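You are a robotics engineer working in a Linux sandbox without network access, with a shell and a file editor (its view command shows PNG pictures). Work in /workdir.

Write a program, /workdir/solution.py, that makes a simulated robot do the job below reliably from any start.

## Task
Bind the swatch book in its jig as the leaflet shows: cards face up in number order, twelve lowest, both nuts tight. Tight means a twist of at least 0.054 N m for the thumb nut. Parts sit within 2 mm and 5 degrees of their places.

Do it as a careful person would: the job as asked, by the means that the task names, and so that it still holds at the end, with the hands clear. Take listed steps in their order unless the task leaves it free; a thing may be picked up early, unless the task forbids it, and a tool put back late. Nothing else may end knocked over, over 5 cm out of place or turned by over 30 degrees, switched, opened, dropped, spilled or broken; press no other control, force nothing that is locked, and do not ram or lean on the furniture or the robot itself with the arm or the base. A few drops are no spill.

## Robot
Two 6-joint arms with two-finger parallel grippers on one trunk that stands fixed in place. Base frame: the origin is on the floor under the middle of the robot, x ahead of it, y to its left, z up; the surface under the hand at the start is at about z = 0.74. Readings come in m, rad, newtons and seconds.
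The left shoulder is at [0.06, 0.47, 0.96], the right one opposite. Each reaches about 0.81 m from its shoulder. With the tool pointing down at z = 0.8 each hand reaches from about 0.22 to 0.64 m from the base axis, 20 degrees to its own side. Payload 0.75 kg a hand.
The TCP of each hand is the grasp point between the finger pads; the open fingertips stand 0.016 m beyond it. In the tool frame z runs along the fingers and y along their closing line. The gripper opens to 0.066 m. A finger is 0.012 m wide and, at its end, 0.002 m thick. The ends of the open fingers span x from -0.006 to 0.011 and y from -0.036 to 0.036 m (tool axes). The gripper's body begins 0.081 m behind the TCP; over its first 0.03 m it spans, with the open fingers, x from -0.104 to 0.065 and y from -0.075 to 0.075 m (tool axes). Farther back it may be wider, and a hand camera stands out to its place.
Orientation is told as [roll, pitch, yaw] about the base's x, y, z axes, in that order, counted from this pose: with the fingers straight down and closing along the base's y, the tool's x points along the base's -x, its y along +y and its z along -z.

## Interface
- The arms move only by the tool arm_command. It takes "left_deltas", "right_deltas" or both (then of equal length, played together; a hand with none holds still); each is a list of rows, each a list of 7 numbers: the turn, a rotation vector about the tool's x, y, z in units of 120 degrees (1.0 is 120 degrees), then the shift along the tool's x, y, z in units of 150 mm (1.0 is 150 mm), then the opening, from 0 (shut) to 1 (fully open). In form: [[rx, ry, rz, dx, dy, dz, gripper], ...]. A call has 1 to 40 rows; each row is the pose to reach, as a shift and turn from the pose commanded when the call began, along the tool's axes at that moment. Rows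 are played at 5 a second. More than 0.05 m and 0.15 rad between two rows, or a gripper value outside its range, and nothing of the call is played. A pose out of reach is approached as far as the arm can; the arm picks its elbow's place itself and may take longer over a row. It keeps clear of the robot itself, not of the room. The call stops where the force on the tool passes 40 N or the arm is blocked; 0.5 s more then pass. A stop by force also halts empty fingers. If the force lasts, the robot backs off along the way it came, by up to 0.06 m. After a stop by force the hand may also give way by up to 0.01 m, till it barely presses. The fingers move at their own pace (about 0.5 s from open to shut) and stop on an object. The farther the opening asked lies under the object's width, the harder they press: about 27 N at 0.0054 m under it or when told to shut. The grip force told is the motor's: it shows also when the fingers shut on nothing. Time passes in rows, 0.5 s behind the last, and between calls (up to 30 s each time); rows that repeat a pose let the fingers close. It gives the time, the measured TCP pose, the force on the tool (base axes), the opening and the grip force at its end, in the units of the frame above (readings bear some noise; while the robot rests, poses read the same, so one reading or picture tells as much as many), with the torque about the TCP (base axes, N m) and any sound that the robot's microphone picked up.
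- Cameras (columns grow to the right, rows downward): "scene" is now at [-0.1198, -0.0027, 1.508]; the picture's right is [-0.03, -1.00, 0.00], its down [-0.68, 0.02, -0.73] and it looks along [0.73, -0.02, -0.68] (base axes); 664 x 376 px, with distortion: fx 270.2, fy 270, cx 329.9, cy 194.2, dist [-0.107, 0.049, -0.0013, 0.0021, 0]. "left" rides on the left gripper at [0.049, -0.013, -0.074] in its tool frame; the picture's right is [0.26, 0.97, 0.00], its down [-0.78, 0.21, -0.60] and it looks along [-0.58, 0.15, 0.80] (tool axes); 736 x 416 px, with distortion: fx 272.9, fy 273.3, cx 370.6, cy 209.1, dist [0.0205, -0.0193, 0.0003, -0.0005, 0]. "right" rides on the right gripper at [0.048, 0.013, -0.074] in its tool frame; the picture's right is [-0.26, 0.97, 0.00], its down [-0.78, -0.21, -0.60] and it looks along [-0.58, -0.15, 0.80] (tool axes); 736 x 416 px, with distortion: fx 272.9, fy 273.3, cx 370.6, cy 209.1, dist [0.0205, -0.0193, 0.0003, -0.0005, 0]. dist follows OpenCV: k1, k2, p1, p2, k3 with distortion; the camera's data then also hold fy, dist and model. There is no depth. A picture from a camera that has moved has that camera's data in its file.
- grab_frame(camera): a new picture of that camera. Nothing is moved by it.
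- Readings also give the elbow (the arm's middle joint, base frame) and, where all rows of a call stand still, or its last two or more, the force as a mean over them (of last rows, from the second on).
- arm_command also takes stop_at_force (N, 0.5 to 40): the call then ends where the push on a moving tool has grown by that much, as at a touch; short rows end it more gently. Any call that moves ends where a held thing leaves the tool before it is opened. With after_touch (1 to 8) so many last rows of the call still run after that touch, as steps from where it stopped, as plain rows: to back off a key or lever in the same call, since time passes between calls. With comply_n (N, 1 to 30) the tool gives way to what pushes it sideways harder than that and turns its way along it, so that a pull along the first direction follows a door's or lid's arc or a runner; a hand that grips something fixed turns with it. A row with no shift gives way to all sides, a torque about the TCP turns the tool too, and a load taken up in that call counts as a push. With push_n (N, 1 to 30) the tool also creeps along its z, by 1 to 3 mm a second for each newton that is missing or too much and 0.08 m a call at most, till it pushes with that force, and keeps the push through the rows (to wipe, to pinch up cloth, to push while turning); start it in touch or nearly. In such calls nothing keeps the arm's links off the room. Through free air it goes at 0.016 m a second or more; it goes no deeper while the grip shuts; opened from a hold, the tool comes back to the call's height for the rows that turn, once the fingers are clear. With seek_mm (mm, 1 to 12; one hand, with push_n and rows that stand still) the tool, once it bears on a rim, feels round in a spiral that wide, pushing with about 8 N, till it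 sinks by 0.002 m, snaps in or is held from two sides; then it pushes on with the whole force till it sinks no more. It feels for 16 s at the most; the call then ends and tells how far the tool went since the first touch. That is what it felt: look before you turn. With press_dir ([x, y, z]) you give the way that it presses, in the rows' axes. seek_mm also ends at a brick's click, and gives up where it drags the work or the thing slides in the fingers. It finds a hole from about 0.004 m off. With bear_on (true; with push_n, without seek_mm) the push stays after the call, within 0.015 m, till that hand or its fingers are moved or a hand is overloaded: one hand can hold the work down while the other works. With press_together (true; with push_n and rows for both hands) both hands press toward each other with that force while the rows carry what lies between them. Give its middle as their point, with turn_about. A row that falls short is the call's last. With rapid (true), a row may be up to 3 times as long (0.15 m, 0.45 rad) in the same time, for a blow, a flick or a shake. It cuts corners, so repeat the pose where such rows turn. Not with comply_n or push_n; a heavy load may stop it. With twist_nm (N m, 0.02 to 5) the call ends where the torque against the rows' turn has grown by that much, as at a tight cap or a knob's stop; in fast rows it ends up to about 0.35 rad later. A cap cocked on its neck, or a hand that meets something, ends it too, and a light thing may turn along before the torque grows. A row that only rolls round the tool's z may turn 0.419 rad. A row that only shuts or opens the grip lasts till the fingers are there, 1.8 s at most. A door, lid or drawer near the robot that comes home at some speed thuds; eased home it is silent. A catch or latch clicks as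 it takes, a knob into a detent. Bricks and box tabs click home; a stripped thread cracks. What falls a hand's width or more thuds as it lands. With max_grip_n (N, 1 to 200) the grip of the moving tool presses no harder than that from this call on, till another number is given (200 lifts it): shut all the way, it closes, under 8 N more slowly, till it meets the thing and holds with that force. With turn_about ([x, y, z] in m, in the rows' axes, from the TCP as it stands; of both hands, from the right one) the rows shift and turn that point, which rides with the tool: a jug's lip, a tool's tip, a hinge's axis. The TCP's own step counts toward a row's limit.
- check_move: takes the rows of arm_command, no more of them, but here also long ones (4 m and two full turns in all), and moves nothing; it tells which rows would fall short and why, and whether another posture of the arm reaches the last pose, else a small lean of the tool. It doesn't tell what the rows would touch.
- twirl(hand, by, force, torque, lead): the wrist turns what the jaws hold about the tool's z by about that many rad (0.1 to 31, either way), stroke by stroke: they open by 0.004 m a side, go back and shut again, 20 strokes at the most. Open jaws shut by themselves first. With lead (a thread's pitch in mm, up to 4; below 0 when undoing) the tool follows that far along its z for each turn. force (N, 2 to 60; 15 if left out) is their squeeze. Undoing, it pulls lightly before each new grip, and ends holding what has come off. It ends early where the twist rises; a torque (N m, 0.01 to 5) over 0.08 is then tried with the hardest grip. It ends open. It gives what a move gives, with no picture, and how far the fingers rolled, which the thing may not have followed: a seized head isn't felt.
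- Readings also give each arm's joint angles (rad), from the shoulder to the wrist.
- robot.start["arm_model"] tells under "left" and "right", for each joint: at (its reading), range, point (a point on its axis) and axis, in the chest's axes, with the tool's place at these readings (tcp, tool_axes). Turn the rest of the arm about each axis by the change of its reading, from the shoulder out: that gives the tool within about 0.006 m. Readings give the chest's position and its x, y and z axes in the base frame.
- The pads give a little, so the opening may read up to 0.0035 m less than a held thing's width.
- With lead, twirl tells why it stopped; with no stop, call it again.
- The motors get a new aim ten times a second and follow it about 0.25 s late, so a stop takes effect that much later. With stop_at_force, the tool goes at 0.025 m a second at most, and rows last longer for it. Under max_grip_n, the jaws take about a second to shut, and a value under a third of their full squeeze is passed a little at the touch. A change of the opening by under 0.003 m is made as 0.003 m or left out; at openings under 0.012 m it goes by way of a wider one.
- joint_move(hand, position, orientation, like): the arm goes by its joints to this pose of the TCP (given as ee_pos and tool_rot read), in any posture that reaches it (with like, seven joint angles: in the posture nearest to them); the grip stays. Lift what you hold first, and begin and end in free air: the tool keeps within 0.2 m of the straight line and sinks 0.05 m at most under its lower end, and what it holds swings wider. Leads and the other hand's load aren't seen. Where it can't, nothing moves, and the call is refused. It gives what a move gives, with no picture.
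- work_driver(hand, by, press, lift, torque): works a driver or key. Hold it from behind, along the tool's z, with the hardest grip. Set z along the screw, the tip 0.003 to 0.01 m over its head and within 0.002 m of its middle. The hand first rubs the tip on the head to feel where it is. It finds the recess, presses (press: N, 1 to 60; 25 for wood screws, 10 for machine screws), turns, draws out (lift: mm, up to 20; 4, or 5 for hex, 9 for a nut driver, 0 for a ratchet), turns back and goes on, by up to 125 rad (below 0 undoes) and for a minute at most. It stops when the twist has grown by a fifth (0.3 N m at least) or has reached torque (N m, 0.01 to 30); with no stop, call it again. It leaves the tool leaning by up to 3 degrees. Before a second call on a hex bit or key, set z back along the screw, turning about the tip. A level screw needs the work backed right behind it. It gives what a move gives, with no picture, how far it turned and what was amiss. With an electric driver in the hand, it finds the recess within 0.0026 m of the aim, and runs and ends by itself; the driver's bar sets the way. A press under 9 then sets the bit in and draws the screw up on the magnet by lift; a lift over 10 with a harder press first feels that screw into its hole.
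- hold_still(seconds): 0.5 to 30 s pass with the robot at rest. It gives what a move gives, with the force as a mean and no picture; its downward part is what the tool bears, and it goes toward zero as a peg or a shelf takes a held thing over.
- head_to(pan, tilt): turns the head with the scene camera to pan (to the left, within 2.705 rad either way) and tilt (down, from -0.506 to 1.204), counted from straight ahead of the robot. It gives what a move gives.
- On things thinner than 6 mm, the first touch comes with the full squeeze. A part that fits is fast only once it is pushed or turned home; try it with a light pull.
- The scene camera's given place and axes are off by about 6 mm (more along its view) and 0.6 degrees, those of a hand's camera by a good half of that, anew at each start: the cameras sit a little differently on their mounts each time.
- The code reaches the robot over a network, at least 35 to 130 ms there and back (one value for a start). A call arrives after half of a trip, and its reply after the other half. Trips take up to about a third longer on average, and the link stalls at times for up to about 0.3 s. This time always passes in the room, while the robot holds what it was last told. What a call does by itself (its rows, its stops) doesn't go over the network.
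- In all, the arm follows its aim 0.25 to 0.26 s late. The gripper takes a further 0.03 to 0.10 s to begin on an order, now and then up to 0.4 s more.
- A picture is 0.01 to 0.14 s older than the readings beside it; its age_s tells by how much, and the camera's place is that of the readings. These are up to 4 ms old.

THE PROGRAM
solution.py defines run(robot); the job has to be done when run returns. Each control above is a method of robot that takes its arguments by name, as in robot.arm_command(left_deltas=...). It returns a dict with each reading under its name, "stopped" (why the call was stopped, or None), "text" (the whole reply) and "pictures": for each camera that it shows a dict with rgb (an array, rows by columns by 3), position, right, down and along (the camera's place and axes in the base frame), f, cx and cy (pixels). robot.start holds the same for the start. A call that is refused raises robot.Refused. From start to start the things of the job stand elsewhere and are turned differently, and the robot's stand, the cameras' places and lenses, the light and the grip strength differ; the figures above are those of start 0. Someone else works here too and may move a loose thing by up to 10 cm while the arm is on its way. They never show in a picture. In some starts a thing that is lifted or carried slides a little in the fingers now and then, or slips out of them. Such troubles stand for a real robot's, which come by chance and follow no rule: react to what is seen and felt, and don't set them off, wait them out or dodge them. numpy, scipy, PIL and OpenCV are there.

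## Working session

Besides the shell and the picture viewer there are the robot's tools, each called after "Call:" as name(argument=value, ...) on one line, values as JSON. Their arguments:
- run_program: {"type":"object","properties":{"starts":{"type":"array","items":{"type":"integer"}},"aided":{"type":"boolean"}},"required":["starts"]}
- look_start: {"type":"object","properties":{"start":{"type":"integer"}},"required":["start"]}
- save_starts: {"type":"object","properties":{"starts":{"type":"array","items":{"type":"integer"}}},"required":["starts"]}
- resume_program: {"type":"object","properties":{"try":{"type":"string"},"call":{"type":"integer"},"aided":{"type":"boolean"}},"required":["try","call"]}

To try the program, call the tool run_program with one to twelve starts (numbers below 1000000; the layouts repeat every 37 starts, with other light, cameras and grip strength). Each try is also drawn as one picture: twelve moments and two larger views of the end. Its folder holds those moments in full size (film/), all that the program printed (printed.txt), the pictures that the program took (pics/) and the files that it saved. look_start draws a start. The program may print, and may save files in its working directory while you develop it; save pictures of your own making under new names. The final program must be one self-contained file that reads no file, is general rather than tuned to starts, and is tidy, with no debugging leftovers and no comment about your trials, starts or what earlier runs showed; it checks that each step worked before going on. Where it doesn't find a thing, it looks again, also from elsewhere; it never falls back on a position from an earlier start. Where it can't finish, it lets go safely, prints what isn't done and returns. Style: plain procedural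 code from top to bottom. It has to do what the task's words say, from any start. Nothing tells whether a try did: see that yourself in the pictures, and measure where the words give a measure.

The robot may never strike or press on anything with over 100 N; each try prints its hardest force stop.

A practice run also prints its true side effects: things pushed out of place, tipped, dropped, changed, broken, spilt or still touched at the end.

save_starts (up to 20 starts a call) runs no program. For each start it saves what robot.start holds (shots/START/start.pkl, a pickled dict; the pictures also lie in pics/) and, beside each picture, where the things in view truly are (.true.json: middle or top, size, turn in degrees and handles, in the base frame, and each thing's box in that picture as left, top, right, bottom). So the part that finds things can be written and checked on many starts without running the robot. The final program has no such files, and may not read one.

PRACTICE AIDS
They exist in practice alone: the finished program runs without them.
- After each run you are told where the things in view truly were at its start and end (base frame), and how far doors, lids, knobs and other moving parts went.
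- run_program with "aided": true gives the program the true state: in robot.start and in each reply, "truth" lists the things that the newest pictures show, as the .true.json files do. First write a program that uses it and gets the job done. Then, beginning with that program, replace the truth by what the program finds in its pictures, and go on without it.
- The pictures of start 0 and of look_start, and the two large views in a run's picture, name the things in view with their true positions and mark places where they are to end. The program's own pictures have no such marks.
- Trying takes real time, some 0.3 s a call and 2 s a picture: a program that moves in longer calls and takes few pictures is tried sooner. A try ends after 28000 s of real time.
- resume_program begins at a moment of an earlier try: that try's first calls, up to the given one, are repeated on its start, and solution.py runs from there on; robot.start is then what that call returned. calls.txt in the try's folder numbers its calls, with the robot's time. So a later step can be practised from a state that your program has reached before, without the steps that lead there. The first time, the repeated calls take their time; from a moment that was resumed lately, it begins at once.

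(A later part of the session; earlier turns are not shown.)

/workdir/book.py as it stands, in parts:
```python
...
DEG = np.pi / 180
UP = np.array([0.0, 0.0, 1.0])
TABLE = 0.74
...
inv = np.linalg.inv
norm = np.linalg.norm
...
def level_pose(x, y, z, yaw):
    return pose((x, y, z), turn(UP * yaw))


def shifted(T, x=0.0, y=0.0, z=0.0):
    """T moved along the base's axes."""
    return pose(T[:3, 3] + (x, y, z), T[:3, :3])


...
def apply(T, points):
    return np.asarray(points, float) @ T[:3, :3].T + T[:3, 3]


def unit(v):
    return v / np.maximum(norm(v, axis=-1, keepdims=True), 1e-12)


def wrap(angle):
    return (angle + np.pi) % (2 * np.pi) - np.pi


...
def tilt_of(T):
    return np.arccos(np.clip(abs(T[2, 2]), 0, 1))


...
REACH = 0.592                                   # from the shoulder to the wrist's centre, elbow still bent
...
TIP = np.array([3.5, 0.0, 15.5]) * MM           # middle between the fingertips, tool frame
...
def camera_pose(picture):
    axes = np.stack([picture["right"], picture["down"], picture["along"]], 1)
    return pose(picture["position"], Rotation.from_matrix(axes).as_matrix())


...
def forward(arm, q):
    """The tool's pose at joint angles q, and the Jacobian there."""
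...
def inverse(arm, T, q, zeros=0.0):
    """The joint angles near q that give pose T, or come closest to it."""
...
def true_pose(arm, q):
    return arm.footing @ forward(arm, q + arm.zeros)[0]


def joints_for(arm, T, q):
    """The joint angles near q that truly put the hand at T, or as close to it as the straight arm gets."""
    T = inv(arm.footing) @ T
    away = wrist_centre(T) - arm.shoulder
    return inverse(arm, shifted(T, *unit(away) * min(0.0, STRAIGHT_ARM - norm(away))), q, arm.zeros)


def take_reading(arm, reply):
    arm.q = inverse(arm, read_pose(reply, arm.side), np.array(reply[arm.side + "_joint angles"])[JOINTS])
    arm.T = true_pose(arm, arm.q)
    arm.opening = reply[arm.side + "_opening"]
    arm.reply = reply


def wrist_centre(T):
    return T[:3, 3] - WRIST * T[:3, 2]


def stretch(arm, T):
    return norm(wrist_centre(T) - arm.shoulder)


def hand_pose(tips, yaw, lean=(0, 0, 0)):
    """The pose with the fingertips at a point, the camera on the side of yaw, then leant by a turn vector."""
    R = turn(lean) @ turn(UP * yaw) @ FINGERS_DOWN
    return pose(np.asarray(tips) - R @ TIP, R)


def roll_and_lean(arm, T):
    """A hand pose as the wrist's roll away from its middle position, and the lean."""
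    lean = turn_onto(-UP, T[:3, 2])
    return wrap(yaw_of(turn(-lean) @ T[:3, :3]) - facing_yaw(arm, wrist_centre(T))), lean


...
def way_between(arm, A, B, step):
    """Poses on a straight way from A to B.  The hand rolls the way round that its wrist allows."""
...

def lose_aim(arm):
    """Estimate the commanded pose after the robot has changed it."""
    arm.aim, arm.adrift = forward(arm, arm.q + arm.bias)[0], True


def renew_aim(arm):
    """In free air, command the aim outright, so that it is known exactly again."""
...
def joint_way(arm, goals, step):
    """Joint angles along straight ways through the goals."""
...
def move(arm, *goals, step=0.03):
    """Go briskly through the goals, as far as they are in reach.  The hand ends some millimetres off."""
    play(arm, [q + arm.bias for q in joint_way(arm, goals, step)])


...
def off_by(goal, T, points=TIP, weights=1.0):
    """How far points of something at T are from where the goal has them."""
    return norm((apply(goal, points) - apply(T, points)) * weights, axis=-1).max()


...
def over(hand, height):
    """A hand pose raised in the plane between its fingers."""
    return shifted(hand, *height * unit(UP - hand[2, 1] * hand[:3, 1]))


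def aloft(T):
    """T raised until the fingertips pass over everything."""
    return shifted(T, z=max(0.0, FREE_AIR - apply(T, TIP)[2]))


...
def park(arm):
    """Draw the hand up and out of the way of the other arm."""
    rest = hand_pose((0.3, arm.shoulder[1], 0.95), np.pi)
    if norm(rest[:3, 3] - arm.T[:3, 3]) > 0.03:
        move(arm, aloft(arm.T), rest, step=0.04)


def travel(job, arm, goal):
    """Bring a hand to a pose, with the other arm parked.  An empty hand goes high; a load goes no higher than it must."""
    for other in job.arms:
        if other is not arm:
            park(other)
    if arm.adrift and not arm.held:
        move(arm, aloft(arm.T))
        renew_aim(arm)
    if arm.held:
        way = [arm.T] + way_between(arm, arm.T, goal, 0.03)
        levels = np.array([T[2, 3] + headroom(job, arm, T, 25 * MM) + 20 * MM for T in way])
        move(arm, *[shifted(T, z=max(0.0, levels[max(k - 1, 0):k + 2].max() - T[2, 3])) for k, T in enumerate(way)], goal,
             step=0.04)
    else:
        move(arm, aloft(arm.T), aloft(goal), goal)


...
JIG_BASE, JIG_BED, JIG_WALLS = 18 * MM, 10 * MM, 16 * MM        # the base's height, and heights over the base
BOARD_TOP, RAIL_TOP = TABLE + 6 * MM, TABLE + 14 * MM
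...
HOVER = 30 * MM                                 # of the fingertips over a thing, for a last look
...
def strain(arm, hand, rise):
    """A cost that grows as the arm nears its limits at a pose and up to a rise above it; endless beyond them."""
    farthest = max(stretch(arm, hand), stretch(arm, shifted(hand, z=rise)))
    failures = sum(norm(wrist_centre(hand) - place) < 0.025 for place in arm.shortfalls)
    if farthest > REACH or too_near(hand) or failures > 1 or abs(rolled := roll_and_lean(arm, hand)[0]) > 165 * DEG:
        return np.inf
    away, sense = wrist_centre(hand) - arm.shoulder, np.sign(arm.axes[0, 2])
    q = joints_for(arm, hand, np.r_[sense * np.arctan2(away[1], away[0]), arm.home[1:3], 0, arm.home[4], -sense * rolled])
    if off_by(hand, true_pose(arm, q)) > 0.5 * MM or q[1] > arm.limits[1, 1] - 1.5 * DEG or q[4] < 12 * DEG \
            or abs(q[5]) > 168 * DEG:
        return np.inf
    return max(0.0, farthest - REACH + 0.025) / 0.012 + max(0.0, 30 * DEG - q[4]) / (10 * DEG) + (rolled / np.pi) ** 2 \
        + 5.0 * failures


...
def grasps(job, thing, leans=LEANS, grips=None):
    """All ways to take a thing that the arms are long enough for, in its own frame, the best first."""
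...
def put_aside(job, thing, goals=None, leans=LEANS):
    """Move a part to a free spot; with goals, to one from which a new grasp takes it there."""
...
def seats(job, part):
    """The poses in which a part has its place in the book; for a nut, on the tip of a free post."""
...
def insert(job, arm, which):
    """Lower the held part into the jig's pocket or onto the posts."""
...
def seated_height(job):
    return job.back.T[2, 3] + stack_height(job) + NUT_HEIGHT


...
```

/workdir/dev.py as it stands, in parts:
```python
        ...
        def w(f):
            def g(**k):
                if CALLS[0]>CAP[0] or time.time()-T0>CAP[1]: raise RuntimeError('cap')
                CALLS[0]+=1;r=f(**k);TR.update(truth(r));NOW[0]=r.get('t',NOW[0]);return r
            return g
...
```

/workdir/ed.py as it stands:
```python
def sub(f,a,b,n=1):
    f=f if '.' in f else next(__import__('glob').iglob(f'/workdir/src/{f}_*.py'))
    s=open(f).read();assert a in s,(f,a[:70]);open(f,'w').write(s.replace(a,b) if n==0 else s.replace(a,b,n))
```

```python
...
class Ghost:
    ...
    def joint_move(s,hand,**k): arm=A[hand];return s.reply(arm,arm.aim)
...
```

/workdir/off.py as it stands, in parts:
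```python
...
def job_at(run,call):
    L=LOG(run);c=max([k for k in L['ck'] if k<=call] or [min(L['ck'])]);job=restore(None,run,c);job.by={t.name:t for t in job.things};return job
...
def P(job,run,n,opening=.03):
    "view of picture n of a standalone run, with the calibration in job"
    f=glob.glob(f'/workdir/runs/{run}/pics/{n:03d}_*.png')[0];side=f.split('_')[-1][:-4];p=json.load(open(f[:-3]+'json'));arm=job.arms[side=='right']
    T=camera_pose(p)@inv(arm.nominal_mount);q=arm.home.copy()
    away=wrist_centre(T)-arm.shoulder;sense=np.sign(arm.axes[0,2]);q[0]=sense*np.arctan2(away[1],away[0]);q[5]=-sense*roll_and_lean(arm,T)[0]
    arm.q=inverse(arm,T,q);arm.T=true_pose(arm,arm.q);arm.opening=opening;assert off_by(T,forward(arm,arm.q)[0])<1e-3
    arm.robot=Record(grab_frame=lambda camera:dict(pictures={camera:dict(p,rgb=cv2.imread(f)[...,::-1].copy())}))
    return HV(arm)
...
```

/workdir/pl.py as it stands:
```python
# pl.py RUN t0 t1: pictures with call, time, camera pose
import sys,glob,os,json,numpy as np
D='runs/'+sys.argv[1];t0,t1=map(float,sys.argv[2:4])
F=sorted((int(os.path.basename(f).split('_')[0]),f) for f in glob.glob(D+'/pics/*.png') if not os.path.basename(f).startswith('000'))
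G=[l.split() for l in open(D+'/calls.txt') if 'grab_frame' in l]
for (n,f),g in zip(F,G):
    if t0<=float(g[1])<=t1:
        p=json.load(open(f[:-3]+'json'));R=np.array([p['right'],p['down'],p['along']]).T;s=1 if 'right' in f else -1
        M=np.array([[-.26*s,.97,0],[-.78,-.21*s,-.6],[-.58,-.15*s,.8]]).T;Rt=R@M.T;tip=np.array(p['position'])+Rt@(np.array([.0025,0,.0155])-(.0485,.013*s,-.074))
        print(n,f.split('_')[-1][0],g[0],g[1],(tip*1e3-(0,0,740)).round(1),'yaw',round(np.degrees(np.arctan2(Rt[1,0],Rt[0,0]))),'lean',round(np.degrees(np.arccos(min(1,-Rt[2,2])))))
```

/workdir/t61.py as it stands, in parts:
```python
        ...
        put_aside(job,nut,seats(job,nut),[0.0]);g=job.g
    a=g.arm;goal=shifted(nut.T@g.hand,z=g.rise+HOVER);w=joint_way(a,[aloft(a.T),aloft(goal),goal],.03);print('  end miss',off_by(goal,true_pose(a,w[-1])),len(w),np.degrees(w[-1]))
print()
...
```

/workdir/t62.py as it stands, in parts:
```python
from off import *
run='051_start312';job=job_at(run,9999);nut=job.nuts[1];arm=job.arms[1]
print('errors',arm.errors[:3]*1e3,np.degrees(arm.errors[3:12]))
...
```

```bash
cd /workdir; cat > t63.py <<'EOF'
from off import *
run='051_start312';job=job_at(run,9999);nut=job.nuts[1];arm=job.arms[1]
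job.jig.T=level_pose(.438,.011,TABLE+JIG_BASE,92*DEG)
for p in job.parts[:-1]: p.T=seats(job,p)[0];p.placed=True
job.nuts[0].T[2,3]=seated_height(job)
job.boards[1].T=shifted(job.boards[1].T,x=-.06)
book.pick=lambda job,t,g:setattr(job,'g',g);book.set_down=lambda *a:None
for yaw in (0,.3,1):
  for s3 in (1,-1):
    P(job,run,1364,.066);T=forward(arm,arm.q)[0]
    nut.T=level_pose(.385,-.272,BOARD_TOP+.01,yaw);put_aside(job,nut,seats(job,nut),[0.0]);g=job.g
    q=arm.q;qf=q.copy();qf[3]=q[3]+s3*np.pi;qf[4]=-q[4];qf[5]=wrap(q[5]+np.pi)
    if abs(qf[3])>np.pi: continue
    arm.q=inverse(arm,T,qf);arm.T=true_pose(arm,arm.q)
    goal=shifted(nut.T@g.hand,z=g.rise+HOVER);w=joint_way(arm,[aloft(arm.T),aloft(goal),goal],.03)
    print(yaw,g.arm.side,'from',np.degrees(arm.q).round(),'end miss',round(off_by(goal,true_pose(arm,w[-1])),4),np.degrees(w[-1]).round(),((apply(true_pose(arm,w[-1]),TIP)-UP*TABLE)*1e3).round(),round(tilt_of(true_pose(arm,w[-1]))/DEG))
EOF
timeout 300 python t63.py; python pl.py 051_start312 0 99999 | awk '$2=="r"' | tail -75 | head -48
```

```text
0 right from [  33.   17.  117.  174.  -42. -173.] end miss 0.0 [ 40.  22. 117. 154. -40. -86.] [ 384. -271.   47.] 15
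0.3 right from [  33.   17.  117.  174.  -42. -173.] end miss 0.0 [ 40.  22. 116. 154. -41. -83.] [ 384. -271.   47.] 15
1 right from [  33.   17.  117.  174.  -42. -173.] end miss 0.0 [ 40.  22. 116. 154. -41. -83.] [ 384. -271.   47.] 15
724 r 670 1060.6 [379.5  16.5  94.3] yaw 98 lean 21
739 r 685 1075.7 [436.9  16.7  61.8] yaw 97 lean 21
743 r 689 1079.5 [435.3  14.6  73.1] yaw 96 lean 21
779 r 724 1133.7 [ 629.8 -235.3   46.1] yaw 90 lean 27
786 r 730 1141.6 [ 629.3 -232.    14.8] yaw 92 lean 27
788 r 732 1145.5 [373.6  15.3  82.3] yaw 97 lean 26
795 r 739 1154.0 [434.7 -17.2  63.4] yaw 96 lean 27
799 r 743 1157.5 [432.9 -18.8  84.9] yaw 96 lean 26
826 r 770 1200.1 [ 535.1 -428.9   51.4] yaw -158 lean 47
835 r 778 1210.3 [ 533.3 -428.1   26.6] yaw -157 lean 47
837 r 780 1213.7 [416.2 -91.9  77.8] yaw -130 lean 42
839 r 782 1217.2 [445.3  27.8 105. ] yaw -175 lean 42
862 r 805 1245.7 [437.5  82.5  81.3] yaw -172 lean 45
865 r 808 1249.1 [440.   39.3  84.2] yaw -173 lean 43
889 r 831 1276.8 [432.3  80.9  79. ] yaw -175 lean 44
892 r 834 1279.8 [441.   39.4  81.8] yaw -174 lean 43
915 r 857 1303.8 [435.6  79.4  76. ] yaw -175 lean 44
918 r 860 1306.9 [444.1  39.6  77.7] yaw -173 lean 43
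937 r 879 1325.8 [441.5  78.9  75.4] yaw -174 lean 44
955 r 896 1358.1 [ 368.2 -315.1  208.1] yaw -153 lean 7
957 r 898 1360.3 [ 424.3 -261.3   86.8] yaw -172 lean 6
959 r 900 1364.2 [ 418.6 -264.1   76.1] yaw -149 lean 6
962 r 903 1368.8 [ 398.3 -243.6   92.4] yaw -150 lean 36
975 r 916 1387.3 [ 406.  -245.9   20.2] yaw -156 lean 43
977 r 918 1390.7 [451.3  32.6 114. ] yaw -172 lean 49
979 r 920 1392.0 [448.9  22.2  98.9] yaw -170 lean 49
1004 r 944 1429.4 [448.4  87.9  87.4] yaw -173 lean 49
1007 r 947 1432.5 [438.2  43.5  97.4] yaw -170 lean 49
1031 r 971 1466.5 [447.2  88.2  81.3] yaw -173 lean 49
1036 r 976 1472.1 [455.4  91.3  97.2] yaw -174 lean 50
1345 r 1280 1893.5 [ 393.4 -456.4   79.3] yaw -179 lean 32
1360 r 1294 1925.4 [ 363.1 -310.4  210.1] yaw -153 lean 6
1362 r 1296 1927.8 [ 374.8 -279.2   66.3] yaw -172 lean 5
1364 r 1298 1932.1 [ 377.8 -280.2   66.9] yaw -149 lean 5
1367 r 1301 1941.8 [ 394.5 -459.8   78.3] yaw -180 lean 33
1381 r 1315 1974.0 [ 364.9 -311.4  208.5] yaw -154 lean 6
1383 r 1317 1976.5 [ 377.5 -279.9   68.1] yaw -172 lean 5
1385 r 1319 1980.5 [ 378.6 -280.4   67.8] yaw -149 lean 6
1388 r 1322 1990.0 [ 394.8 -461.2   79.6] yaw -178 lean 33
1403 r 1336 2022.3 [ 366.2 -311.9  208.8] yaw -154 lean 6
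1405 r 1338 2024.7 [ 377.7 -280.9   66.4] yaw -172 lean 5
1407 r 1340 2029.0 [ 378.5 -280.3   69. ] yaw -149 lean 6
1410 r 1343 2038.6 [ 395.5 -461.    80.4] yaw -179 lean 32
1424 r 1357 2070.7 [ 365.2 -310.6  210. ] yaw -154 lean 6
1426 r 1359 2073.1 [ 377.3 -279.4   63.7] yaw -172 lean 5
1428 r 1361 2077.3 [ 377.4 -281.6   67.2] yaw -149 lean 5
1431 r 1364 2086.9 [ 394.9 -460.1   77.8] yaw -179 lean 32
1445 r 1378 2119.1 [ 368.3 -310.8  208.9] yaw -154 lean 6
```

```bash
cd /workdir; sed -n 1274,1303p runs/051_start312/calls.txt | tr '\n' ';'; echo; cat > t63.py <<'EOF'
from off import *
run='051_start312';job=job_at(run,9999);nut=job.nuts[1];arm=job.arms[1]
job.jig.T=level_pose(.438,.011,TABLE+JIG_BASE,92*DEG)
for p in job.parts[:-1]: p.T=seats(job,p)[0];p.placed=True
job.nuts[0].T[2,3]=seated_height(job)
job.boards[1].T=shifted(job.boards[1].T,x=-.06)
book.pick=lambda job,t,g:setattr(job,'g',g);book.set_down=lambda *a:None
for pic in (1362,1364):
  P(job,run,pic,.066);print(np.degrees(arm.q).round())
for yaw in (0,):
  for s3,q5 in itertools.product((1,-1),(179,-179)):
    P(job,run,1364,.066);T=forward(arm,arm.q)[0]
    nut.T=level_pose(.385,-.272,BOARD_TOP+.01,yaw);put_aside(job,nut,seats(job,nut),[0.0]);g=job.g
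    q=arm.q;qf=q.copy();qf[3]=np.clip(q[3]+s3*np.pi,-3.1,3.1);qf[4]=-q[4];qf[5]=q5*DEG
    arm.q=inverse(arm,T,qf);arm.T=true_pose(arm,arm.q)
    goal=shifted(nut.T@g.hand,z=g.rise+HOVER);w=joint_way(arm,[aloft(arm.T),aloft(goal),goal],.03)
    print(yaw,g.arm.side,'from',np.degrees(arm.q).round(),'end miss',round(off_by(goal,true_pose(arm,w[-1])),4),np.degrees(w[-1]).round(),((apply(true_pose(arm,w[-1]),TIP)-UP*TABLE)*1e3).round(),round(tilt_of(true_pose(arm,w[-1]))/DEG),len(w))
EOF
timeout 300 python t63.py; cat src/j_job.py
```

```text
1274 1879.4 s arm_command;1275 1879.4 s grab_frame;1276 1884.7 s arm_command;1277 1885.5 s arm_command;1278 1886.3 s joint_move;1279 1893.4 s arm_command;1280 1893.5 s grab_frame;1281 1894.3 s arm_command;1282 1895.9 s arm_command;1283 1897.9 s arm_command;1284 1902.1 s arm_command;1285 1902.2 s grab_frame;1286 1906.0 s arm_command;1287 1906.0 s grab_frame;1288 1912.0 s arm_command;1289 1912.1 s grab_frame;1290 1919.5 s arm_command;1291 1919.5 s grab_frame;1292 1922.9 s arm_command;1293 1925.3 s arm_command;1294 1925.4 s grab_frame;1295 1927.7 s arm_command;1296 1927.8 s grab_frame;1297 1932.1 s arm_command;1298 1932.1 s grab_frame;1299 1936.0 s arm_command;1300 1941.7 s arm_command;1301 1941.8 s grab_frame;1302 1942.9 s arm_command;1303 1944.5 s arm_command;
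[ 33.  17. 117.  -6.  43.  30.]
[ 33.  17. 117.  -6.  42.   7.]
0 right from [ 33.  17. 117. 174. -42. 174.] end miss 0.0054 [ 40.  22. 117. 154. -40. 174.] [ 385. -277.   48.] 15 20
0 right from [  33.   17.  117.  174.  -42. -173.] end miss 0.0 [ 40.  22. 117. 154. -40. -86.] [ 384. -271.   47.] 15 17
0 right from [  33.   16.  117. -174.  -42.  174.] end miss 0.1022 [  46.   14.  130. -174.  -14.  174.] [ 322. -191.   58.] 21 18
0 right from [  33.   17.  117. -174.  -43. -173.] end miss 0.0805 [  40.   21.  113. -174.  -43.  -88.] [ 340. -205.   56.] 7 15
# ---------------------------------------------------------------- bringing things within reach

def rests_on(thing, host):
    x, y, z = apply(inv(host.T) @ thing.T, footprint(thing.shape) - UP * thing.shape.thick).T
    return thing is not host and np.any(inside(x, y, host.shape.box, 1 * MM) & (np.abs(z) < 2 * MM))


def shove(arm, way):
    """Move over the table against a load, leading the hand on by what that holds it back.  Gives the way made."""
    start, goal = arm.T, shifted(arm.T, *way)
    creep(arm, goal, 6 * MM, free=False)
    creep(arm, shifted(goal, *np.clip((goal - arm.T)[:2, 3], -0.02, 0.02)), 4 * MM, free=False)
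    move(arm, arm.T)
    return (arm.T - start)[:2, 3]


def drag(job, thing, way, grips=None):
    """Grip the jig or a board and slide it over the table."""
    grasp = plan_grasp(job, thing, grasps(job, thing, grips=grips), [shifted(thing.T, *way)])
    if not grasp:
        raise Trouble(f"there is no way to take the {thing.name}")
    take_hold(job, thing, grasp)
    job.homes.setdefault(thing, thing.T)
    made = shove(grasp.arm, way)
    for other in with_load(job, thing):
        other.T = shifted(other.T, *made)
    let_go(grasp.arm)


def clear_lane(job, carrier, shift):
    """Put aside the parts that lie on the table where the jig or a board is to slide."""
    for part in [job.bar, job.back] + job.nuts:
        places = [inv(shifted(carrier.T, x=x)) @ part.T for x in (shift / 3, shift)]
        if not part.placed and not board_under(job, part) \
                and any(inside(*apply(T, footprint(part.shape)).T[:2], carrier.shape.box, 12 * MM).any() for T in places):
            persist(job, part, put_aside, part, attempts=6)


def jig_draw(job):
    """How far the jig must come toward the robot for both hands to lay cards and for one to stand over the posts."""
    for draw in np.arange(0, 0.16, 0.005):
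        back = shifted(job.jig.T, x=-draw) @ pose(UP * (JIG_BED + THICK))
        laying = [back @ hand_pose((20 * MM, 0, 0.06), 0, (0, np.sign(arm.shoulder[1]) * 25 * DEG, 0)) for arm in job.arms]
        turning = [back @ hand_pose(hole + UP * 0.07, 0) for hole in HOLES]
        if all(stretch(arm, hand) < REACH - 0.015 for arm, hand in zip(job.arms, laying)) \
                and all(min(stretch(arm, hand) for arm in job.arms) < REACH - 0.012 for hand in turning):
            break
    return draw


def draw_jig(job):
    """Clear the way and draw the jig within reach of both hands.  From very far off it is walked in by its two ends."""
    jig = job.jig
    if jig_draw(job) > 8 * MM:
        clear_lane(job, jig, -jig_draw(job))
        locate(job, jig)
        is_near = plan_grasp(job, jig, grasps(job, jig), [jig.T])
        for grips in [jig.shape.grips] if is_near else JIG_ENDS[::1 if jig.T[1, 3] < 0 else -1]:
            drag(job, jig, (-jig_draw(job) if is_near else -30 * MM, 0), grips)
            locate(job, jig)
        if jig_draw(job) > 15 * MM:
            raise Moved("the jig has not come far enough")


def best_shift(job, board, part):
    """How far a board should slide away from the robot, or toward it, for a sheet on it to be in easy reach."""
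    load = {thing: thing.T for thing in with_load(job, board)}
    costs = {}
    for shift in np.arange(-7, 5) * 0.01:
        for thing, T in load.items():
            thing.T = shifted(T, x=shift)
        grasp = plan_grasp(job, part, grasps(job, part), seats(job, part))
        costs[shift] = (grasp.total if grasp else 99) + abs(shift) / 0.02 + 2 * (shift != 0)
    for thing, T in load.items():
        thing.T = T
    shift = min(costs, key=costs.get)
    shift += 8 * MM * np.sign(shift)
    return shift if shift and plan_grasp(job, board, grasps(job, board), [shifted(board.T, x=shift)]) else 0.0


def shift_board(job, board, shift):
    clear_lane(job, board, shift)
    locate_board(job, board)
    drag(job, board, (shift, 0))
    locate_board(job, board)


def push_back(job, thing):
    """Return the jig or a board to the place from which it was drawn."""
    for _ in range(3):
        way = (job.homes[thing] - thing.T)[:2, 3]
        if abs(way[0]) < 20 * MM or (thing is job.jig and way[0] < 0):
            return
        if thing is job.jig:
            locate_book(job)
            push = plan_grasp(job, thing, grasps(job, thing, grips=JIG_PUSHES), [shifted(thing.T, x=way[0])])
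            if not push:
                raise Trouble("there is no way to push the jig back")
            reach_for(job, thing, push)
            made = shove(push.arm, (way[0] + 4 * MM, 0))
            for other in book_of(job):
                other.T = shifted(other.T, *made - (4 * MM, 0))
            move(push.arm, shifted(push.arm.T, x=-10 * MM), aloft(shifted(push.arm.T, x=-10 * MM)), step=10 * MM)
            locate_book(job)
        else:
            locate_board(job, thing)
            drag(job, thing, (job.homes[thing] - thing.T)[:2, 3])


# ---------------------------------------------------------------- the job

def make_job(robot):
    job = Record(
        arms=[make_arm(robot, side) for side in ("left", "right")], homes={}, misses=[],
        cards=[make_thing(f"card {number}", CARD, number) for number in range(12, 0, -1)],
        back=make_thing("back cover", BACK), front=make_thing("front cover", FRONT), bar=make_thing("spine bar", BAR),
        nuts=[make_thing(f"{which} nut", NUT) for which in ("first", "second")],
        jig=make_thing("jig", JIG), leaflet=make_thing("leaflet", LEAFLET),
        boards=[make_thing("left board", board_shape(RAILS)), make_thing("right board", board_shape(SHORT_RAILS))])
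    job.parts = [job.back] + job.cards + [job.front, job.bar] + job.nuts
    job.things = job.parts + job.boards + [job.jig, job.leaflet]
    return job


def board_pose(cards):
    """The pose of a board, from those of its cards that lie on one grid."""
    def on_grid(anchor):
        places = [inv(anchor) @ T for T in cards]
        return np.array([T[:2, 3] for T in places if abs(yaw_of(T)) < 3 * DEG
                         and np.abs(wrap(T[:2, 3] / SLOTS * 2 * np.pi) * SLOTS / (2 * np.pi)).max() < 7 * MM])

    anchor = max(cards, key=lambda T: len(on_grid(T)))
    middle = (on_grid(anchor).min(0) + on_grid(anchor).max(0)) / 2
    return level_pose(*apply(anchor, (*middle, 0))[:2], BOARD_TOP, np.median([yaw_of(T) for T in cards]))


def find_things(job):
    """Calibrate the arms on the cards and find all the other things."""
    places = survey(job.arms)
    for card in job.cards:
        card.T = places.get(card.number)
    ys = np.sort([T[1, 3] for T in places.values()])
    gap = np.diff(ys).argmax()
    for board, side in zip(job.boards, (1, -1)):
        board.T = board_pose([T for T in places.values() if side * (T[1, 3] - ys[gap:gap + 2].mean()) > 0])
    left, right = (board.T for board in job.boards)
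    job.jig.T = level_pose(*(left + right)[:2, 3] / 2, TABLE + JIG_BASE, yaw_of(left + right))
    locate(job, job.jig)
    job.leaflet.T = level_pose(job.jig.T[0, 3] + 0.19, job.jig.T[1, 3], TABLE, np.pi / 2)
    search(job, [thing for thing in job.things if thing.T is None], job.boards[1].T[:3, 3])


def fetch(job, part):
    """Pick a part up so that the hand can put it into the book.  Gives the grasp."""
    for other in job.parts:
        if not other.placed and rests_on(other, part):
            persist(job, other, put_aside, other, attempts=6)
    if part.shape in (LYING_NUT, STANDING_BAR) or is_upturned(part):
        put_aside(job, part)
        raise Moved(f"the {part.name} has been tipped over")
    goals, leans = seats(job, part), [0.0] if part.shape is NUT else LEANS
    grasp, board = plan_grasp(job, part, grasps(job, part, leans), goals), board_under(job, part)
    if part.shape in (CARD, FRONT) and board and (not grasp or grasp.total > 5) and (shift := best_shift(job, board, part)):
        shift_board(job, board, shift)
        raise Moved(f"the {part.name} has been brought within reach")
    if not grasp or (part.shape is NUT and likelihood(job, part, NUT, part.T) < 0.9):
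        put_aside(job, part, goals, leans)
        raise Moved(f"the {part.name} has been laid ready")
    pick(job, part, grasp)
    return grasp


def fit_part(job, part):
    if not part.placed and not is_entered(job, part):
        grasp = fetch(job, part)
        if part.shape is NUT:
            start_nut(job, grasp.arm)
        else:
            insert(job, grasp.arm, grasp.goal)
    if part.shape is NUT:
        tighten(job, part)
    elif part is not job.back:
        press_home(job, part)
    part.T, part.placed = level_pose(*part.T[:3, 3], yaw_of(part.T)), True


def withdraw(job):
    free_hands(job)
    for arm in job.arms:
        park(arm)


def run(robot):
    job, done = make_job(robot), 0
    try:
        persist(job, None, find_things, attempts=2)
        persist(job, job.jig, draw_jig, attempts=8)
        for part in job.parts:
            persist(job, part, fit_part, part, attempts=12)
            done += 1
            if part.shape in (BAR, NUT):
                persist(job, job.jig, square_book, part, attempts=3)
        for thing in job.homes:
            persist(job, thing, push_back, thing, attempts=3)
        persist(job, None, withdraw, attempts=3)
        print("The swatch book is bound.")
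    except MISHAPS as trouble:
        print(f"Stopped: {trouble}.  Not done:", ", ".join(part.name for part in job.parts[done:]) or "tidying up")
        with contextlib.suppress(*MISHAPS):
            persist(job, None, withdraw, attempts=3)
```

```bash
cd /workdir; cat > t63.py <<'EOF'
from off import *
run='051_start312';job=job_at(run,9999);nut=job.nuts[1];arm=job.arms[1]
nut.T=level_pose(.38,-.275,BOARD_TOP+.01,0)
opts=[g for g in grasps(job,nut) if g.arm is arm and g.depth==grasps(job,nut)[0].depth and tilt_of(g.hand)<31*DEG]
print(len(opts))
for flip in (0,1):
  best=[]
  for g in opts:
    P(job,run,1364,.066);T=forward(arm,arm.q)[0]
    if flip:
        q=arm.q;qf=q.copy();qf[3]=q[3]+np.pi;qf[4]=-q[4];qf[5]=wrap(q[5]+np.pi);arm.q=inverse(arm,T,qf);arm.T=true_pose(arm,arm.q)
    goal=shifted(nut.T@g.hand,z=g.rise+HOVER);w=joint_way(arm,[aloft(arm.T),aloft(goal),goal],.03);E=true_pose(arm,w[-1]);tip=(apply(E,TIP)-UP*TABLE)*1e3
    best.append((round(norm(tip-(394,-459,79))),tuple(tip.round()),round(tilt_of(E)/DEG),tuple(np.degrees(w[-1]).round()),len(w),round(np.degrees(roll_and_lean(arm,goal)[0])),round(tilt_of(goal)/DEG)))
  print('flipped' if flip else 'normal')
  for b in sorted(best)[:3]: print('  ',*[np.array(x) for x in b])
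EOF
timeout 500 python t63.py; grep -n "renew_aim\|park(\|adrift" src/*.py
```

```text
234
normal
   186 [ 379. -276.   49.] 30 [34. 41. 86. -7. 86. -7.] 12 7 30
   186 [ 380. -276.   46.] 0 [ 33.  22. 114.  -4.  46. -70.] 19 68 0
   186 [ 380. -276.   46.] 5 [ 30.  20. 117.   2.  42. -57.] 15 51 5
flipped
   17 [ 398. -474.   84.] 32 [   0.    0.  147.  174.    2. -174.] 24 102 25
   27 [ 393. -486.   77.] 31 [  -2.    1.  147.  174.    1. -174.] 27 118 20
   29 [ 395. -488.   77.] 31 [  -2.    2.  147.  174.    1. -174.] 31 134 15
src/b_arm.py:31:                 aim=read_pose(start, side), grip=FULL_OPENING, held=None, in_hand=None, adrift=False, shortfalls=[])
src/b_arm.py:144:    arm.aim, arm.adrift = forward(arm, arm.q + arm.bias)[0], True
src/b_arm.py:147:def renew_aim(arm):
src/b_arm.py:153:        arm.adrift = False
src/b_arm.py:282:def park(arm):
src/b_arm.py:293:            park(other)
src/b_arm.py:294:    if arm.adrift and not arm.held:
src/b_arm.py:296:        renew_aim(arm)
src/e_survey.py:99:        park(arm)
src/e_survey.py:119:        park(arm)
src/j_job.py:190:        park(arm)
```

```bash
cd /workdir; cat ed.py; cat build.sh; diff -rq src src_v9; sed -n 90,124p src/e_survey.py; grep -n "def view_pose" -A22 src/f_find.py
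```

```text
def sub(f,a,b,n=1):
    f=f if '.' in f else next(__import__('glob').iglob(f'/workdir/src/{f}_*.py'))
    s=open(f).read();assert a in s,(f,a[:70]);open(f,'w').write(s.replace(a,b) if n==0 else s.replace(a,b,n))
cd /workdir; cat src/[a-z]_*.py | sed -e :a -e '/^\n*$/{$d;N;ba' -e '}' > book.py
def survey(arms):
    """Look at the cards from many postures.  Gives their poses by number and leaves the arms calibrated."""
    cards = []

    def look(arm, *place):
        move(arm, view_pose(arm, *place))
        sight_cards(hand_view(arm), cards)

    for arm in arms:
        park(arm)
        sight_fingers(arm)
    for arm in arms:
        side = np.sign(arm.shoulder[1])
        for x, y in ((0.38, 0.3), (0.28, 0.2), (0.46, 0.15)):
            look(arm, (x, side * y, ON_RAILS), np.pi, 0.32)
            calibrate(arms, cards)
        if not cards:
            raise Trouble("no cards are in sight")
        places = np.array([card.T[:3, 3] for card in cards])
        middle = places[np.argsort(-side * places[:, 1])[:4]].mean(0)
        for x, y, yaw, distance, lean in ((-.04, -.12, 90, .22, (0, 0)), (.02, -.06, 90, .17, (20, 0)),
                                          (-.06, .0, 90, .16, (-20, 10)), (.0, .0, 135, .25, (0, -25)),
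                                          (-.06, .0, 180, .15, (0, 15)), (.0, -.04, 235, .2, (15, -10)),
                                          (-.04, -.08, 270, .17, (-15, 0))):
            look(arm, middle + (x, side * y, 0), yaw * DEG, distance, np.r_[lean, 0] * DEG)
        for beyond, yaw in ((0.36, 180), (0.42, 180 - side * 45)):      # cards that the other arm sees too
            look(arm, (middle[0] - 0.05, middle[1] - side * beyond, ON_RAILS), yaw * DEG, 0.25)
        if calibrate(arms, cards) > 2.0:
            raise Trouble(f"the {arm.side} arm's pictures do not agree with its readings")
        park(arm)
    colours = np.array([np.median(card.colours, 0) for card in cards])
    found, numbers = linear_sum_assignment(norm(colours[:, None] - SWATCH_COLOURS, axis=2))
    return {number + 1: cards[k].T for k, number in zip(found, numbers)}
```

```bash
cd /workdir; grep -n "def view_pose" -A16 src/*.py | cut -d- -f3- ; cat main_flip.py | head -40; cat main_dev.py; sed -n 1,80p dev.py
```

```text
src/e_survey.py:10:def view_pose(arm, point, yaw, distance, lean=(0, 0, 0)):
    """A pose from which the hand's camera sees a point clear of the fingers."""
    R = turn(lean) @ turn(UP * yaw) @ FINGERS_DOWN
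    return leant_into_reach(arm, pose(point - R @ (0.049 - 0.36 * distance, 0, distance - 0.074), R), np.asarray(point))


def swatch_colour(view, T):
    """A card's swatch as a share of its white; None if too little of it is in sight."""
    swatch, face = (patch(view, "colour", T, box) for box in (rectangle(12, -5, 48, 30), rectangle(15, 0, 70, 53)))
    return np.median(swatch, 0) / np.percentile(face, 85, axis=0) if len(swatch) > 100 else None


def colour_miss(colour, swatch):
    """How far a colour is from a swatch, whatever the exposure has done to its depth."""
    return norm(colour - swatch ** np.linspace(0.9, 2.6, 18)[:, None], axis=1).min()


import sys,os
sys.path.insert(0,'/workdir')
from dev import *
def right(job,nut):
    if nut.shape is LYING_NUT or is_upturned(nut):
        put_aside(job,nut);log('NOW',shname(nut.shape),desc(nut.T),nut.face);raise Moved('tipped')
def run(robot):
    watch(robot);job=make_job(robot);bad=[];CAP[:]=600,900
    try:
        persist(job,None,find_things,attempts=2);checkpoint(job,'found')
        nut=min(job.nuts,key=lambda n:n.T[0,3])
        for k in range(2):
            nut.face=-UP;log('FLIP',k)
            try: persist(job,nut,right,nut,attempts=5)
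            except Trouble as t: bad.append(str(t));log('FAILED',t);free_hands(job);break
        log('DONE');print('DONE',bad)
    except Exception:
        failed()
    finally:
        save()
import sys,os
sys.path.insert(0,'/workdir')
from dev import *
RESUME=None
def run(robot):
    watch(robot);job=restore(robot,*RESUME) if RESUME else make_job(robot)
    try:
        if not RESUME:
            persist(job,None,find_things,attempts=2);checkpoint(job,'found')
        elif job.upset: recover(job,job.upset)
        if not job.back.placed:
            persist(job,job.jig,draw_jig,attempts=8);checkpoint(job,'drawn')
        for part in job.parts:
            if not part.placed:
                persist(job,part,fit_part,part,attempts=12);checkpoint(job,part.name)
            if part.shape in (BAR,NUT) and not(part is not job.nuts[1] and job.parts[job.parts.index(part)+1].placed):
                persist(job,job.jig,square_book,part,attempts=3);checkpoint(job,'squared')
        for thing in job.homes:
            persist(job,thing,push_back,thing,attempts=3);checkpoint(job,'back '+thing.name)
        persist(job,None,withdraw,attempts=3);log('DONE');print('DONE')
    except Exception:
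        failed()
        try: withdraw(job)
        except Exception: pass
    finally:
        save()
# dev hooks: record views, compare with truth, checkpoints
import sys,pickle,time,copy,traceback,inspect
sys.path.insert(0,'/workdir')
import book
from book import *
np.set_printoptions(precision=2,suppress=True,linewidth=200)
NAMES='lemon ochre orange scarlet rose violet ultramarine turquoise sap burnt slate lamp'.split()
CAP=[2600,14000];VIEWS=[];TAG=[''];CALLS=[0];TR={};NOW=[0.0];CK={};T0=time.time()
def log(*a): print(f'[{CALLS[0]} {NOW[0]:.0f}s r{time.time()-T0:.0f} v{len(VIEWS)-1}]',*a,file=open('log.txt','a'))
def hook(name):
    def deco(f):
        old=getattr(book,name);new=lambda *a,**k:f(old,*a,**k);setattr(book,name,new);globals()[name]=new;return new
    return deco
@hook('hand_view')
def _(old,arm):
    v=old(arm)
    VIEWS.append(dict(side=arm.side,q=arm.q,T=v.T,tool=arm.T,opening=arm.opening,lens={k:x for k,x in v.lens.items() if k!='rgb'},png=cv2.imencode('.png',v.lens['rgb'])[1],free=cv2.imencode('.png',v.free)[1],t=arm.reply['t'],tag=inspect.stack()[2].function,marks=[]))
    return v
SH={k:getattr(book,k) for k in'CARD FRONT BACK BAR NUT LYING_NUT JIG STANDING_BAR'.split()}
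def shname(s): return next(k for k,v in SH.items() if v is s)
def desc(T): return f'{T[:3,3]*1e3-(0,0,740)} y{np.degrees(yaw_of(T)):.1f} t{np.degrees(tilt_of(T)):.1f}'
def tru(thing):
    t=TR.get(NAMES[thing.number-1] if thing.number else {'jig':'binding'}.get(thing.name,thing.name.split()[0]))
    return f" true {np.array(t['centre'])*1e3-(0,0,740)} y{(t['yaw']+360)%360-180:.1f} t{t.get('tilt')}" if t else ''
BEST=[None]
@hook('fit_thing')
def _(old,job,views,thing,*a,**k):
    f=old(job,views,thing,*a,**k)
    if BEST[0] is None or f.score>=BEST[0].score: BEST[0]=f
    return f
def best(thing):
    f=BEST[0];BEST[0]=None
    if f is None: return 'none'
    VIEWS[-1]['marks'].append((shname(f.shape),f.T));return f's{f.score:.2f}/{f.support:.2f}/{f.seen:.2f}'+' LYING'*(f.shape is LYING_NUT)+' STANDING'*(f.shape is STANDING_BAR)
@hook('sight')
def _(old,job,view,thing):
    BEST[0]=None;was=thing.T;r=old(job,view,thing);log('sight',thing.name,r,best(thing),desc(thing.T),'d',(thing.T-was)[:3,3]*1e3,tru(thing),swatch_colour(view,thing.T) if thing.number else '');return r
@hook('close_look')
def _(old,job,thing,*a):
    BEST[0]=None;r=old(job,thing,*a);log('close',thing.name,f'{r:.2f}',best(thing),desc(thing.T) if r else a[0][:3,3],tru(thing));return r
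@hook('fit_in_hand')
def _(old,job,arm):
    BEST[0]=None;was=arm.in_hand
    try: return old(job,arm)
    finally: d=difference(arm.in_hand,was);log('inhand',best(arm.held),'d',d[:3]*1e3,np.degrees(d[3:]),f'open {arm.opening*1e3:.1f} F{arm.reply[arm.side+"_gripper_force"]}')
@hook('sight_posts')
def _(old,job,view):
    was=job.back.T;EF.clear();r=old(job,view);VIEWS[-1]['marks'].append((stack_height(job),job.back.T));P=free_posts(job).mean(0)
    log('posts',r,'d',(apply(job.back.T,P)-apply(was,P))*1e3,f'y{np.degrees(yaw_of(job.back.T)):.1f} z{job.back.T[2,3]*1e3-740:.1f}',' '.join(f'{f.support:.2f}/{f.seen:.1f}' for f in EF));return r
EF=[]
@hook('fit_edges')
def _(old,*a,**k):
    f=old(*a,**k);EF.append(f);del EF[:-5];return f
@hook('turn_nut')
def _(old,arm,nut,angle,tw,lead):
    n=len(tw);z=arm.T[2,3]
    try: r=old(arm,nut,angle,tw,lead);return r
    finally: log(f'turn seat {angle*1e3-740:.1f} idle {np.median(tw[:n]):.3f}',np.array(tw[n:]),f'nut {desc(nut.T)} tips {z*1e3-755.5:.1f}->{arm.T[2,3]*1e3-755.5:.1f} xy',(apply(arm.T,NUT_AXIS)[:2]-nut.T[:2,3])*1e3,'lead',lead[:2]*1e3)
@hook('grip_nut')
def _(old,arm,nut,level):
    old(arm,nut,level);log('gripnut',best(nut),'in tool',(apply(inv(arm.T),nut.T[:3,3])-NUT_AXIS)[:2]*1e3)
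@hook('roll')
def _(old,arm,a,*b):
    z=arm.T[2,3];r=old(arm,a,*b)
    if arm.held: log(f'roll {a:.1f} twist {r:.2f} dz {(arm.T[2,3]-z)*1e3:.1f} nut',desc(arm.T@arm.in_hand))
    return r
@hook('roll_to')
def _(old,arm,a,w):
    T=arm.T;old(arm,a,w);log('rollback drift',(apply(arm.T,NUT_AXIS)-apply(T,NUT_AXIS))*1e3,'rest',arm.rest/DEG,'bias',arm.bias/DEG)
@hook('comes_along')
def _(old,job,arm):
    T=arm.T;r=old(job,arm);log('PULL',r,(arm.T-T)[:3,3]*1e3);return r
@hook('step_to_seat')
def _(old,job):
    r=old(job);log('POCKET',r[:3]*1e3,r[3:]/DEG,'UP'*int(rides_up(job.front.T)),tru(job.front),tru(job.jig));return r
@hook('shove')
def _(old,arm,way):
    r=old(arm,way);log('shove',np.array(way)*1e3,r*1e3);return r
@hook('lose_aim')
def _(old,arm):
```

```bash
cd /workdir; cat > e40.py <<'EOF'
from ed import sub
sub('b', '''def take_reading(arm, reply):''', '''def usual_joints(arm, T):
    """The joint angles for a pose in the arm's usual posture, with the wrist bent down."""
    away, sense = wrist_centre(T) - arm.shoulder, np.sign(arm.axes[0, 2])
    swing, rolled = np.arctan2(away[1], away[0]), roll_and_lean(arm, T)[0]
    return joints_for(arm, T, np.r_[sense * swing, arm.home[1:3], 0, arm.home[4], -sense * rolled])


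def take_reading(arm, reply):''')
sub('b', '''def lose_aim(arm):''', '''def may_flip(arm, T):
    """Is the wrist nearly straight at a pose, or bent up?  From there it may come out flipped over."""
    q = usual_joints(arm, T)
    return abs(q[4] * np.sin(q[3])) < 8 * DEG and q[4] * np.cos(q[3]) < 8 * DEG


def is_flipped(arm):
    return arm.q[4] < 3 * DEG or abs(arm.q[3]) > 140 * DEG


def long_way(arm, A, B):
    """Poses on a way from A to B, which bends outward if that keeps the wrist from flipping over."""
    straight = way_between(arm, A, B, 0.03)
    if any(may_flip(arm, T) for T in straight):
        middle = straight[(len(straight) - 1) // 2]
        for out in (0.03, 0.06, 0.09, 0.12, 0.15):
            via = shifted(middle, *out * unit((middle[:3, 3] - arm.shoulder) * (1, 1, 0)))
            bent = way_between(arm, A, via, 0.03) + way_between(arm, via, B, 0.03)
            if stretch(arm, via) < REACH and not any(may_flip(arm, T) for T in bent):
                return bent
    return straight


def lose_aim(arm):''')
sub('b', '''def renew_aim(arm):
    """In free air, command the aim outright, so that it is known exactly again."""
    angles = Rotation.from_matrix(arm.aim[:3, :3] @ np.diag([-1.0, 1.0, -1.0])).as_euler("xyz")
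    with contextlib.suppress(arm.robot.Refused):
        take_reading(arm, arm.robot.joint_move(hand=arm.side, position=arm.aim[:3, 3].tolist(), orientation=angles.tolist(),
                                               like=np.insert(arm.q, 2, 0.0).tolist()))
        arm.adrift = False
''', '''def renew_aim(arm, q):
    """In free air, command joint angles outright, so that the aim and the posture are known exactly again."""
    aim = forward(arm, q + arm.bias)[0]
    angles = Rotation.from_matrix(aim[:3, :3] @ np.diag([-1.0, 1.0, -1.0])).as_euler("xyz")
    with contextlib.suppress(arm.robot.Refused):
        take_reading(arm, arm.robot.joint_move(hand=arm.side, position=aim[:3, 3].tolist(), orientation=angles.tolist(),
                                               like=np.insert(q, 2, 0.0).tolist()))
        arm.aim, arm.adrift = aim, False
''')
sub('b', '''    """Draw the hand up and out of the way of the other arm."""
    rest = hand_pose((0.3, arm.shoulder[1], 0.95), np.pi)
    if norm(rest[:3, 3] - arm.T[:3, 3]) > 0.03:
        move(arm, aloft(arm.T), rest, step=0.04)
''', '''    """Draw the hand up and out of the way of the other arm.  A wrist that has flipped over is turned back."""
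    rest = hand_pose((0.3, arm.shoulder[1], 0.95), np.pi)
    if not is_flipped(arm) and norm(rest[:3, 3] - arm.T[:3, 3]) > 0.03:
        move(arm, aloft(arm.T), rest, step=0.04)
    if is_flipped(arm):
        move(arm, shifted(arm.T, z=max(0.0, rest[2, 3] - arm.T[2, 3])))
        renew_aim(arm, usual_joints(arm, rest))
''')
sub('b', '''        if other is not arm:
            park(other)
    if arm.adrift and not arm.held:
        move(arm, aloft(arm.T))
        renew_aim(arm)
    if arm.held:
        way = [arm.T] + way_between(arm, arm.T, goal, 0.03)
''', '''        if other is not arm or (is_flipped(arm) and not arm.held):
            park(other)
    if arm.adrift and not arm.held:
        move(arm, aloft(arm.T))
        renew_aim(arm, arm.q)
    if arm.held:
        way = [arm.T] + long_way(arm, arm.T, goal)
''')
sub('b', '''        move(arm, aloft(arm.T), aloft(goal), goal)
''', '''        move(arm, aloft(arm.T), *long_way(arm, aloft(arm.T), aloft(goal)), goal)
''')
sub('g', '''    away, sense = wrist_centre(hand) - arm.shoulder, np.sign(arm.axes[0, 2])
    q = joints_for(arm, hand, np.r_[sense * np.arctan2(away[1], away[0]), arm.home[1:3], 0, arm.home[4], -sense * rolled])
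''', '''    q = usual_joints(arm, hand)
''')
EOF
python e40.py; sh build.sh; awk 'length>124' src/*.py; grep -n "renew_aim" dev.py
cat > t64.py <<'EOF'
from off import *
import time
run='051_start312';job=job_at(run,9999);arm=job.arms[1]
P(job,run,839,.066);B=shifted(arm.T,z=-.02)
P(job,run,835,.066);A=arm.T
for name,way in (('straight',way_between(arm,A,B,.03)),('long',long_way(arm,A,B))):
    w=joint_way(arm,way,.04);print(name,len(way),len(w),'miss',round(off_by(B,true_pose(arm,w[-1])),4));print(np.degrees(w)[:,3].round());print(np.degrees(w)[:,4].round())
# all consecutive picture poses of all six runs: how often is the way bent, and do rows stay the same?
for s in (312,313,314,315,316,317):
    r=f'051_start{s}';last={};n=bent=stuck=extra=0;t=time.time()
    for f in sorted(glob.glob(f'runs/{r}/pics/*.json'),key=lambda f:int(f.split('/')[-1].split('_')[0]))[3:]:
        side=f.split('_')[-1][:-5]
        if side=='scene': continue
        a=job.arms[side=='right'];T=camera_pose(json.load(open(f)))@inv(a.nominal_mount)
        if side in last and off_by(T,last[side])>.1:
            A,B=aloft(last[side]),aloft(T);st=way_between(a,A,B,.03);lw=long_way(a,A,B);n+=1
            if any(may_flip(a,X) for X in st): 
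                print('  ',f.split('/')[-1],'bent' if not any(may_flip(a,X) for X in lw) else 'STUCK',len(st),len(lw),may_flip(a,A),may_flip(a,B),round(tilt_of(A)/DEG),round(tilt_of(B)/DEG))
            a.T=A;a.q=usual_joints(a,A);extra+=len(joint_way(a,lw,.03))-len(lw)
        last[side]=T
    print(s,n,'extra rows',extra,round(time.time()-t))
EOF
timeout 550 python t64.py
```

```text
straight 17 17 miss 0.0
[141. 151. 162. 174. 174. 174. 174. 174. 174. 174. 174. 174. 106. 121. 126. 130. 133.]
[ 25.  23.  21.  20.  18.  16.  14.  11.   9.   7.   4.   3.   1. -33. -37. -42. -48.]
long 17 17 miss 0.0
[141. 151. 162. 174. 174. 174. 174. 174. 174. 174. 174. 174. 106. 121. 126. 130. 133.]
[ 25.  23.  21.  20.  18.  16.  14.  11.   9.   7.   4.   3.   1. -33. -37. -42. -48.]
   837_right.json STUCK 12 12 False True 47 43
   839_right.json STUCK 11 11 True False 43 42
   1345_right.json STUCK 19 19 False True 51 32
   1367_right.json STUCK 8 8 False True 6 33
   1388_right.json STUCK 8 8 False True 6 33
   1410_right.json STUCK 8 8 False True 6 33
   1431_right.json STUCK 8 8 False True 6 33
   1453_right.json STUCK 8 8 False True 6 33
   1474_right.json STUCK 8 8 False True 6 33
   1495_right.json STUCK 8 8 False True 6 33
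   1517_right.json STUCK 8 8 False True 6 33
   1538_right.json STUCK 8 8 False True 6 33
   1560_right.json STUCK 8 8 False True 6 33
   1581_right.json STUCK 8 8 False True 5 33
312 124 extra rows 0 5
313 61 extra rows 0 2
314 75 extra rows 0 3
315 72 extra rows 0 2
316 66 extra rows 0 3
317 73 extra rows 0 3
```

```bash
cd /workdir; cat > t65.py <<'EOF'
from off import *
job=job_at('051_start312',9999)
for r in sorted(glob.glob('runs/04[3-9]_*')+glob.glob('runs/051_*')):
    out=[];mx=0
    for f in sorted(glob.glob(f'{r}/pics/*.json'),key=lambda f:int(f.split('/')[-1].split('_')[0]))[3:]:
        side=f.split('_')[-1][:-5]
        if side=='scene': continue
        a=job.arms[side=='right'];T=camera_pose(json.load(open(f)))@inv(a.nominal_mount);q=np.degrees(usual_joints(a,T))
        if abs(q[3])>90 or q[4]<8: out.append((f.split('/')[-1].split('_')[0]+side[0],int(q[3]),int(q[4]),int(tilt_of(T)/DEG)))
    print(r[5:],len(out),out[:7])
EOF
timeout 550 python t65.py
```

```text
043_start197 0 []
044_start300 0 []
044_start301 0 []
044_start302 0 []
044_start303 0 []
046_start301 0 []
046_start303 0 []
047_start304 0 []
047_start305 0 []
047_start306 0 []
047_start307 0 []
048_start304 1 [('158r', -108, 34, 39)]
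048_start305 1 [('288r', -92, 37, 40)]
048_start306 4 [('228r', -115, 23, 35), ('252r', -110, 29, 41), ('261r', -118, 30, 40), ('349r', -128, 28, 40)]
048_start307 1 [('186r', -109, 32, 39)]
049_start308 0 []
049_start309 0 []
049_start310 0 []
049_start311 0 []
051_start312 16 [('826r', 139, 24, 47), ('835r', 129, 29, 47), ('837r', 0, 0, 42), ('975r', -149, 29, 43), ('1345r', 9, 0, 32), ('1367r', -1, 0, 32), ('1388r', 3, 0, 32)]
051_start313 0 []
051_start314 0 []
051_start315 0 []
051_start316 0 []
051_start317 0 []
```

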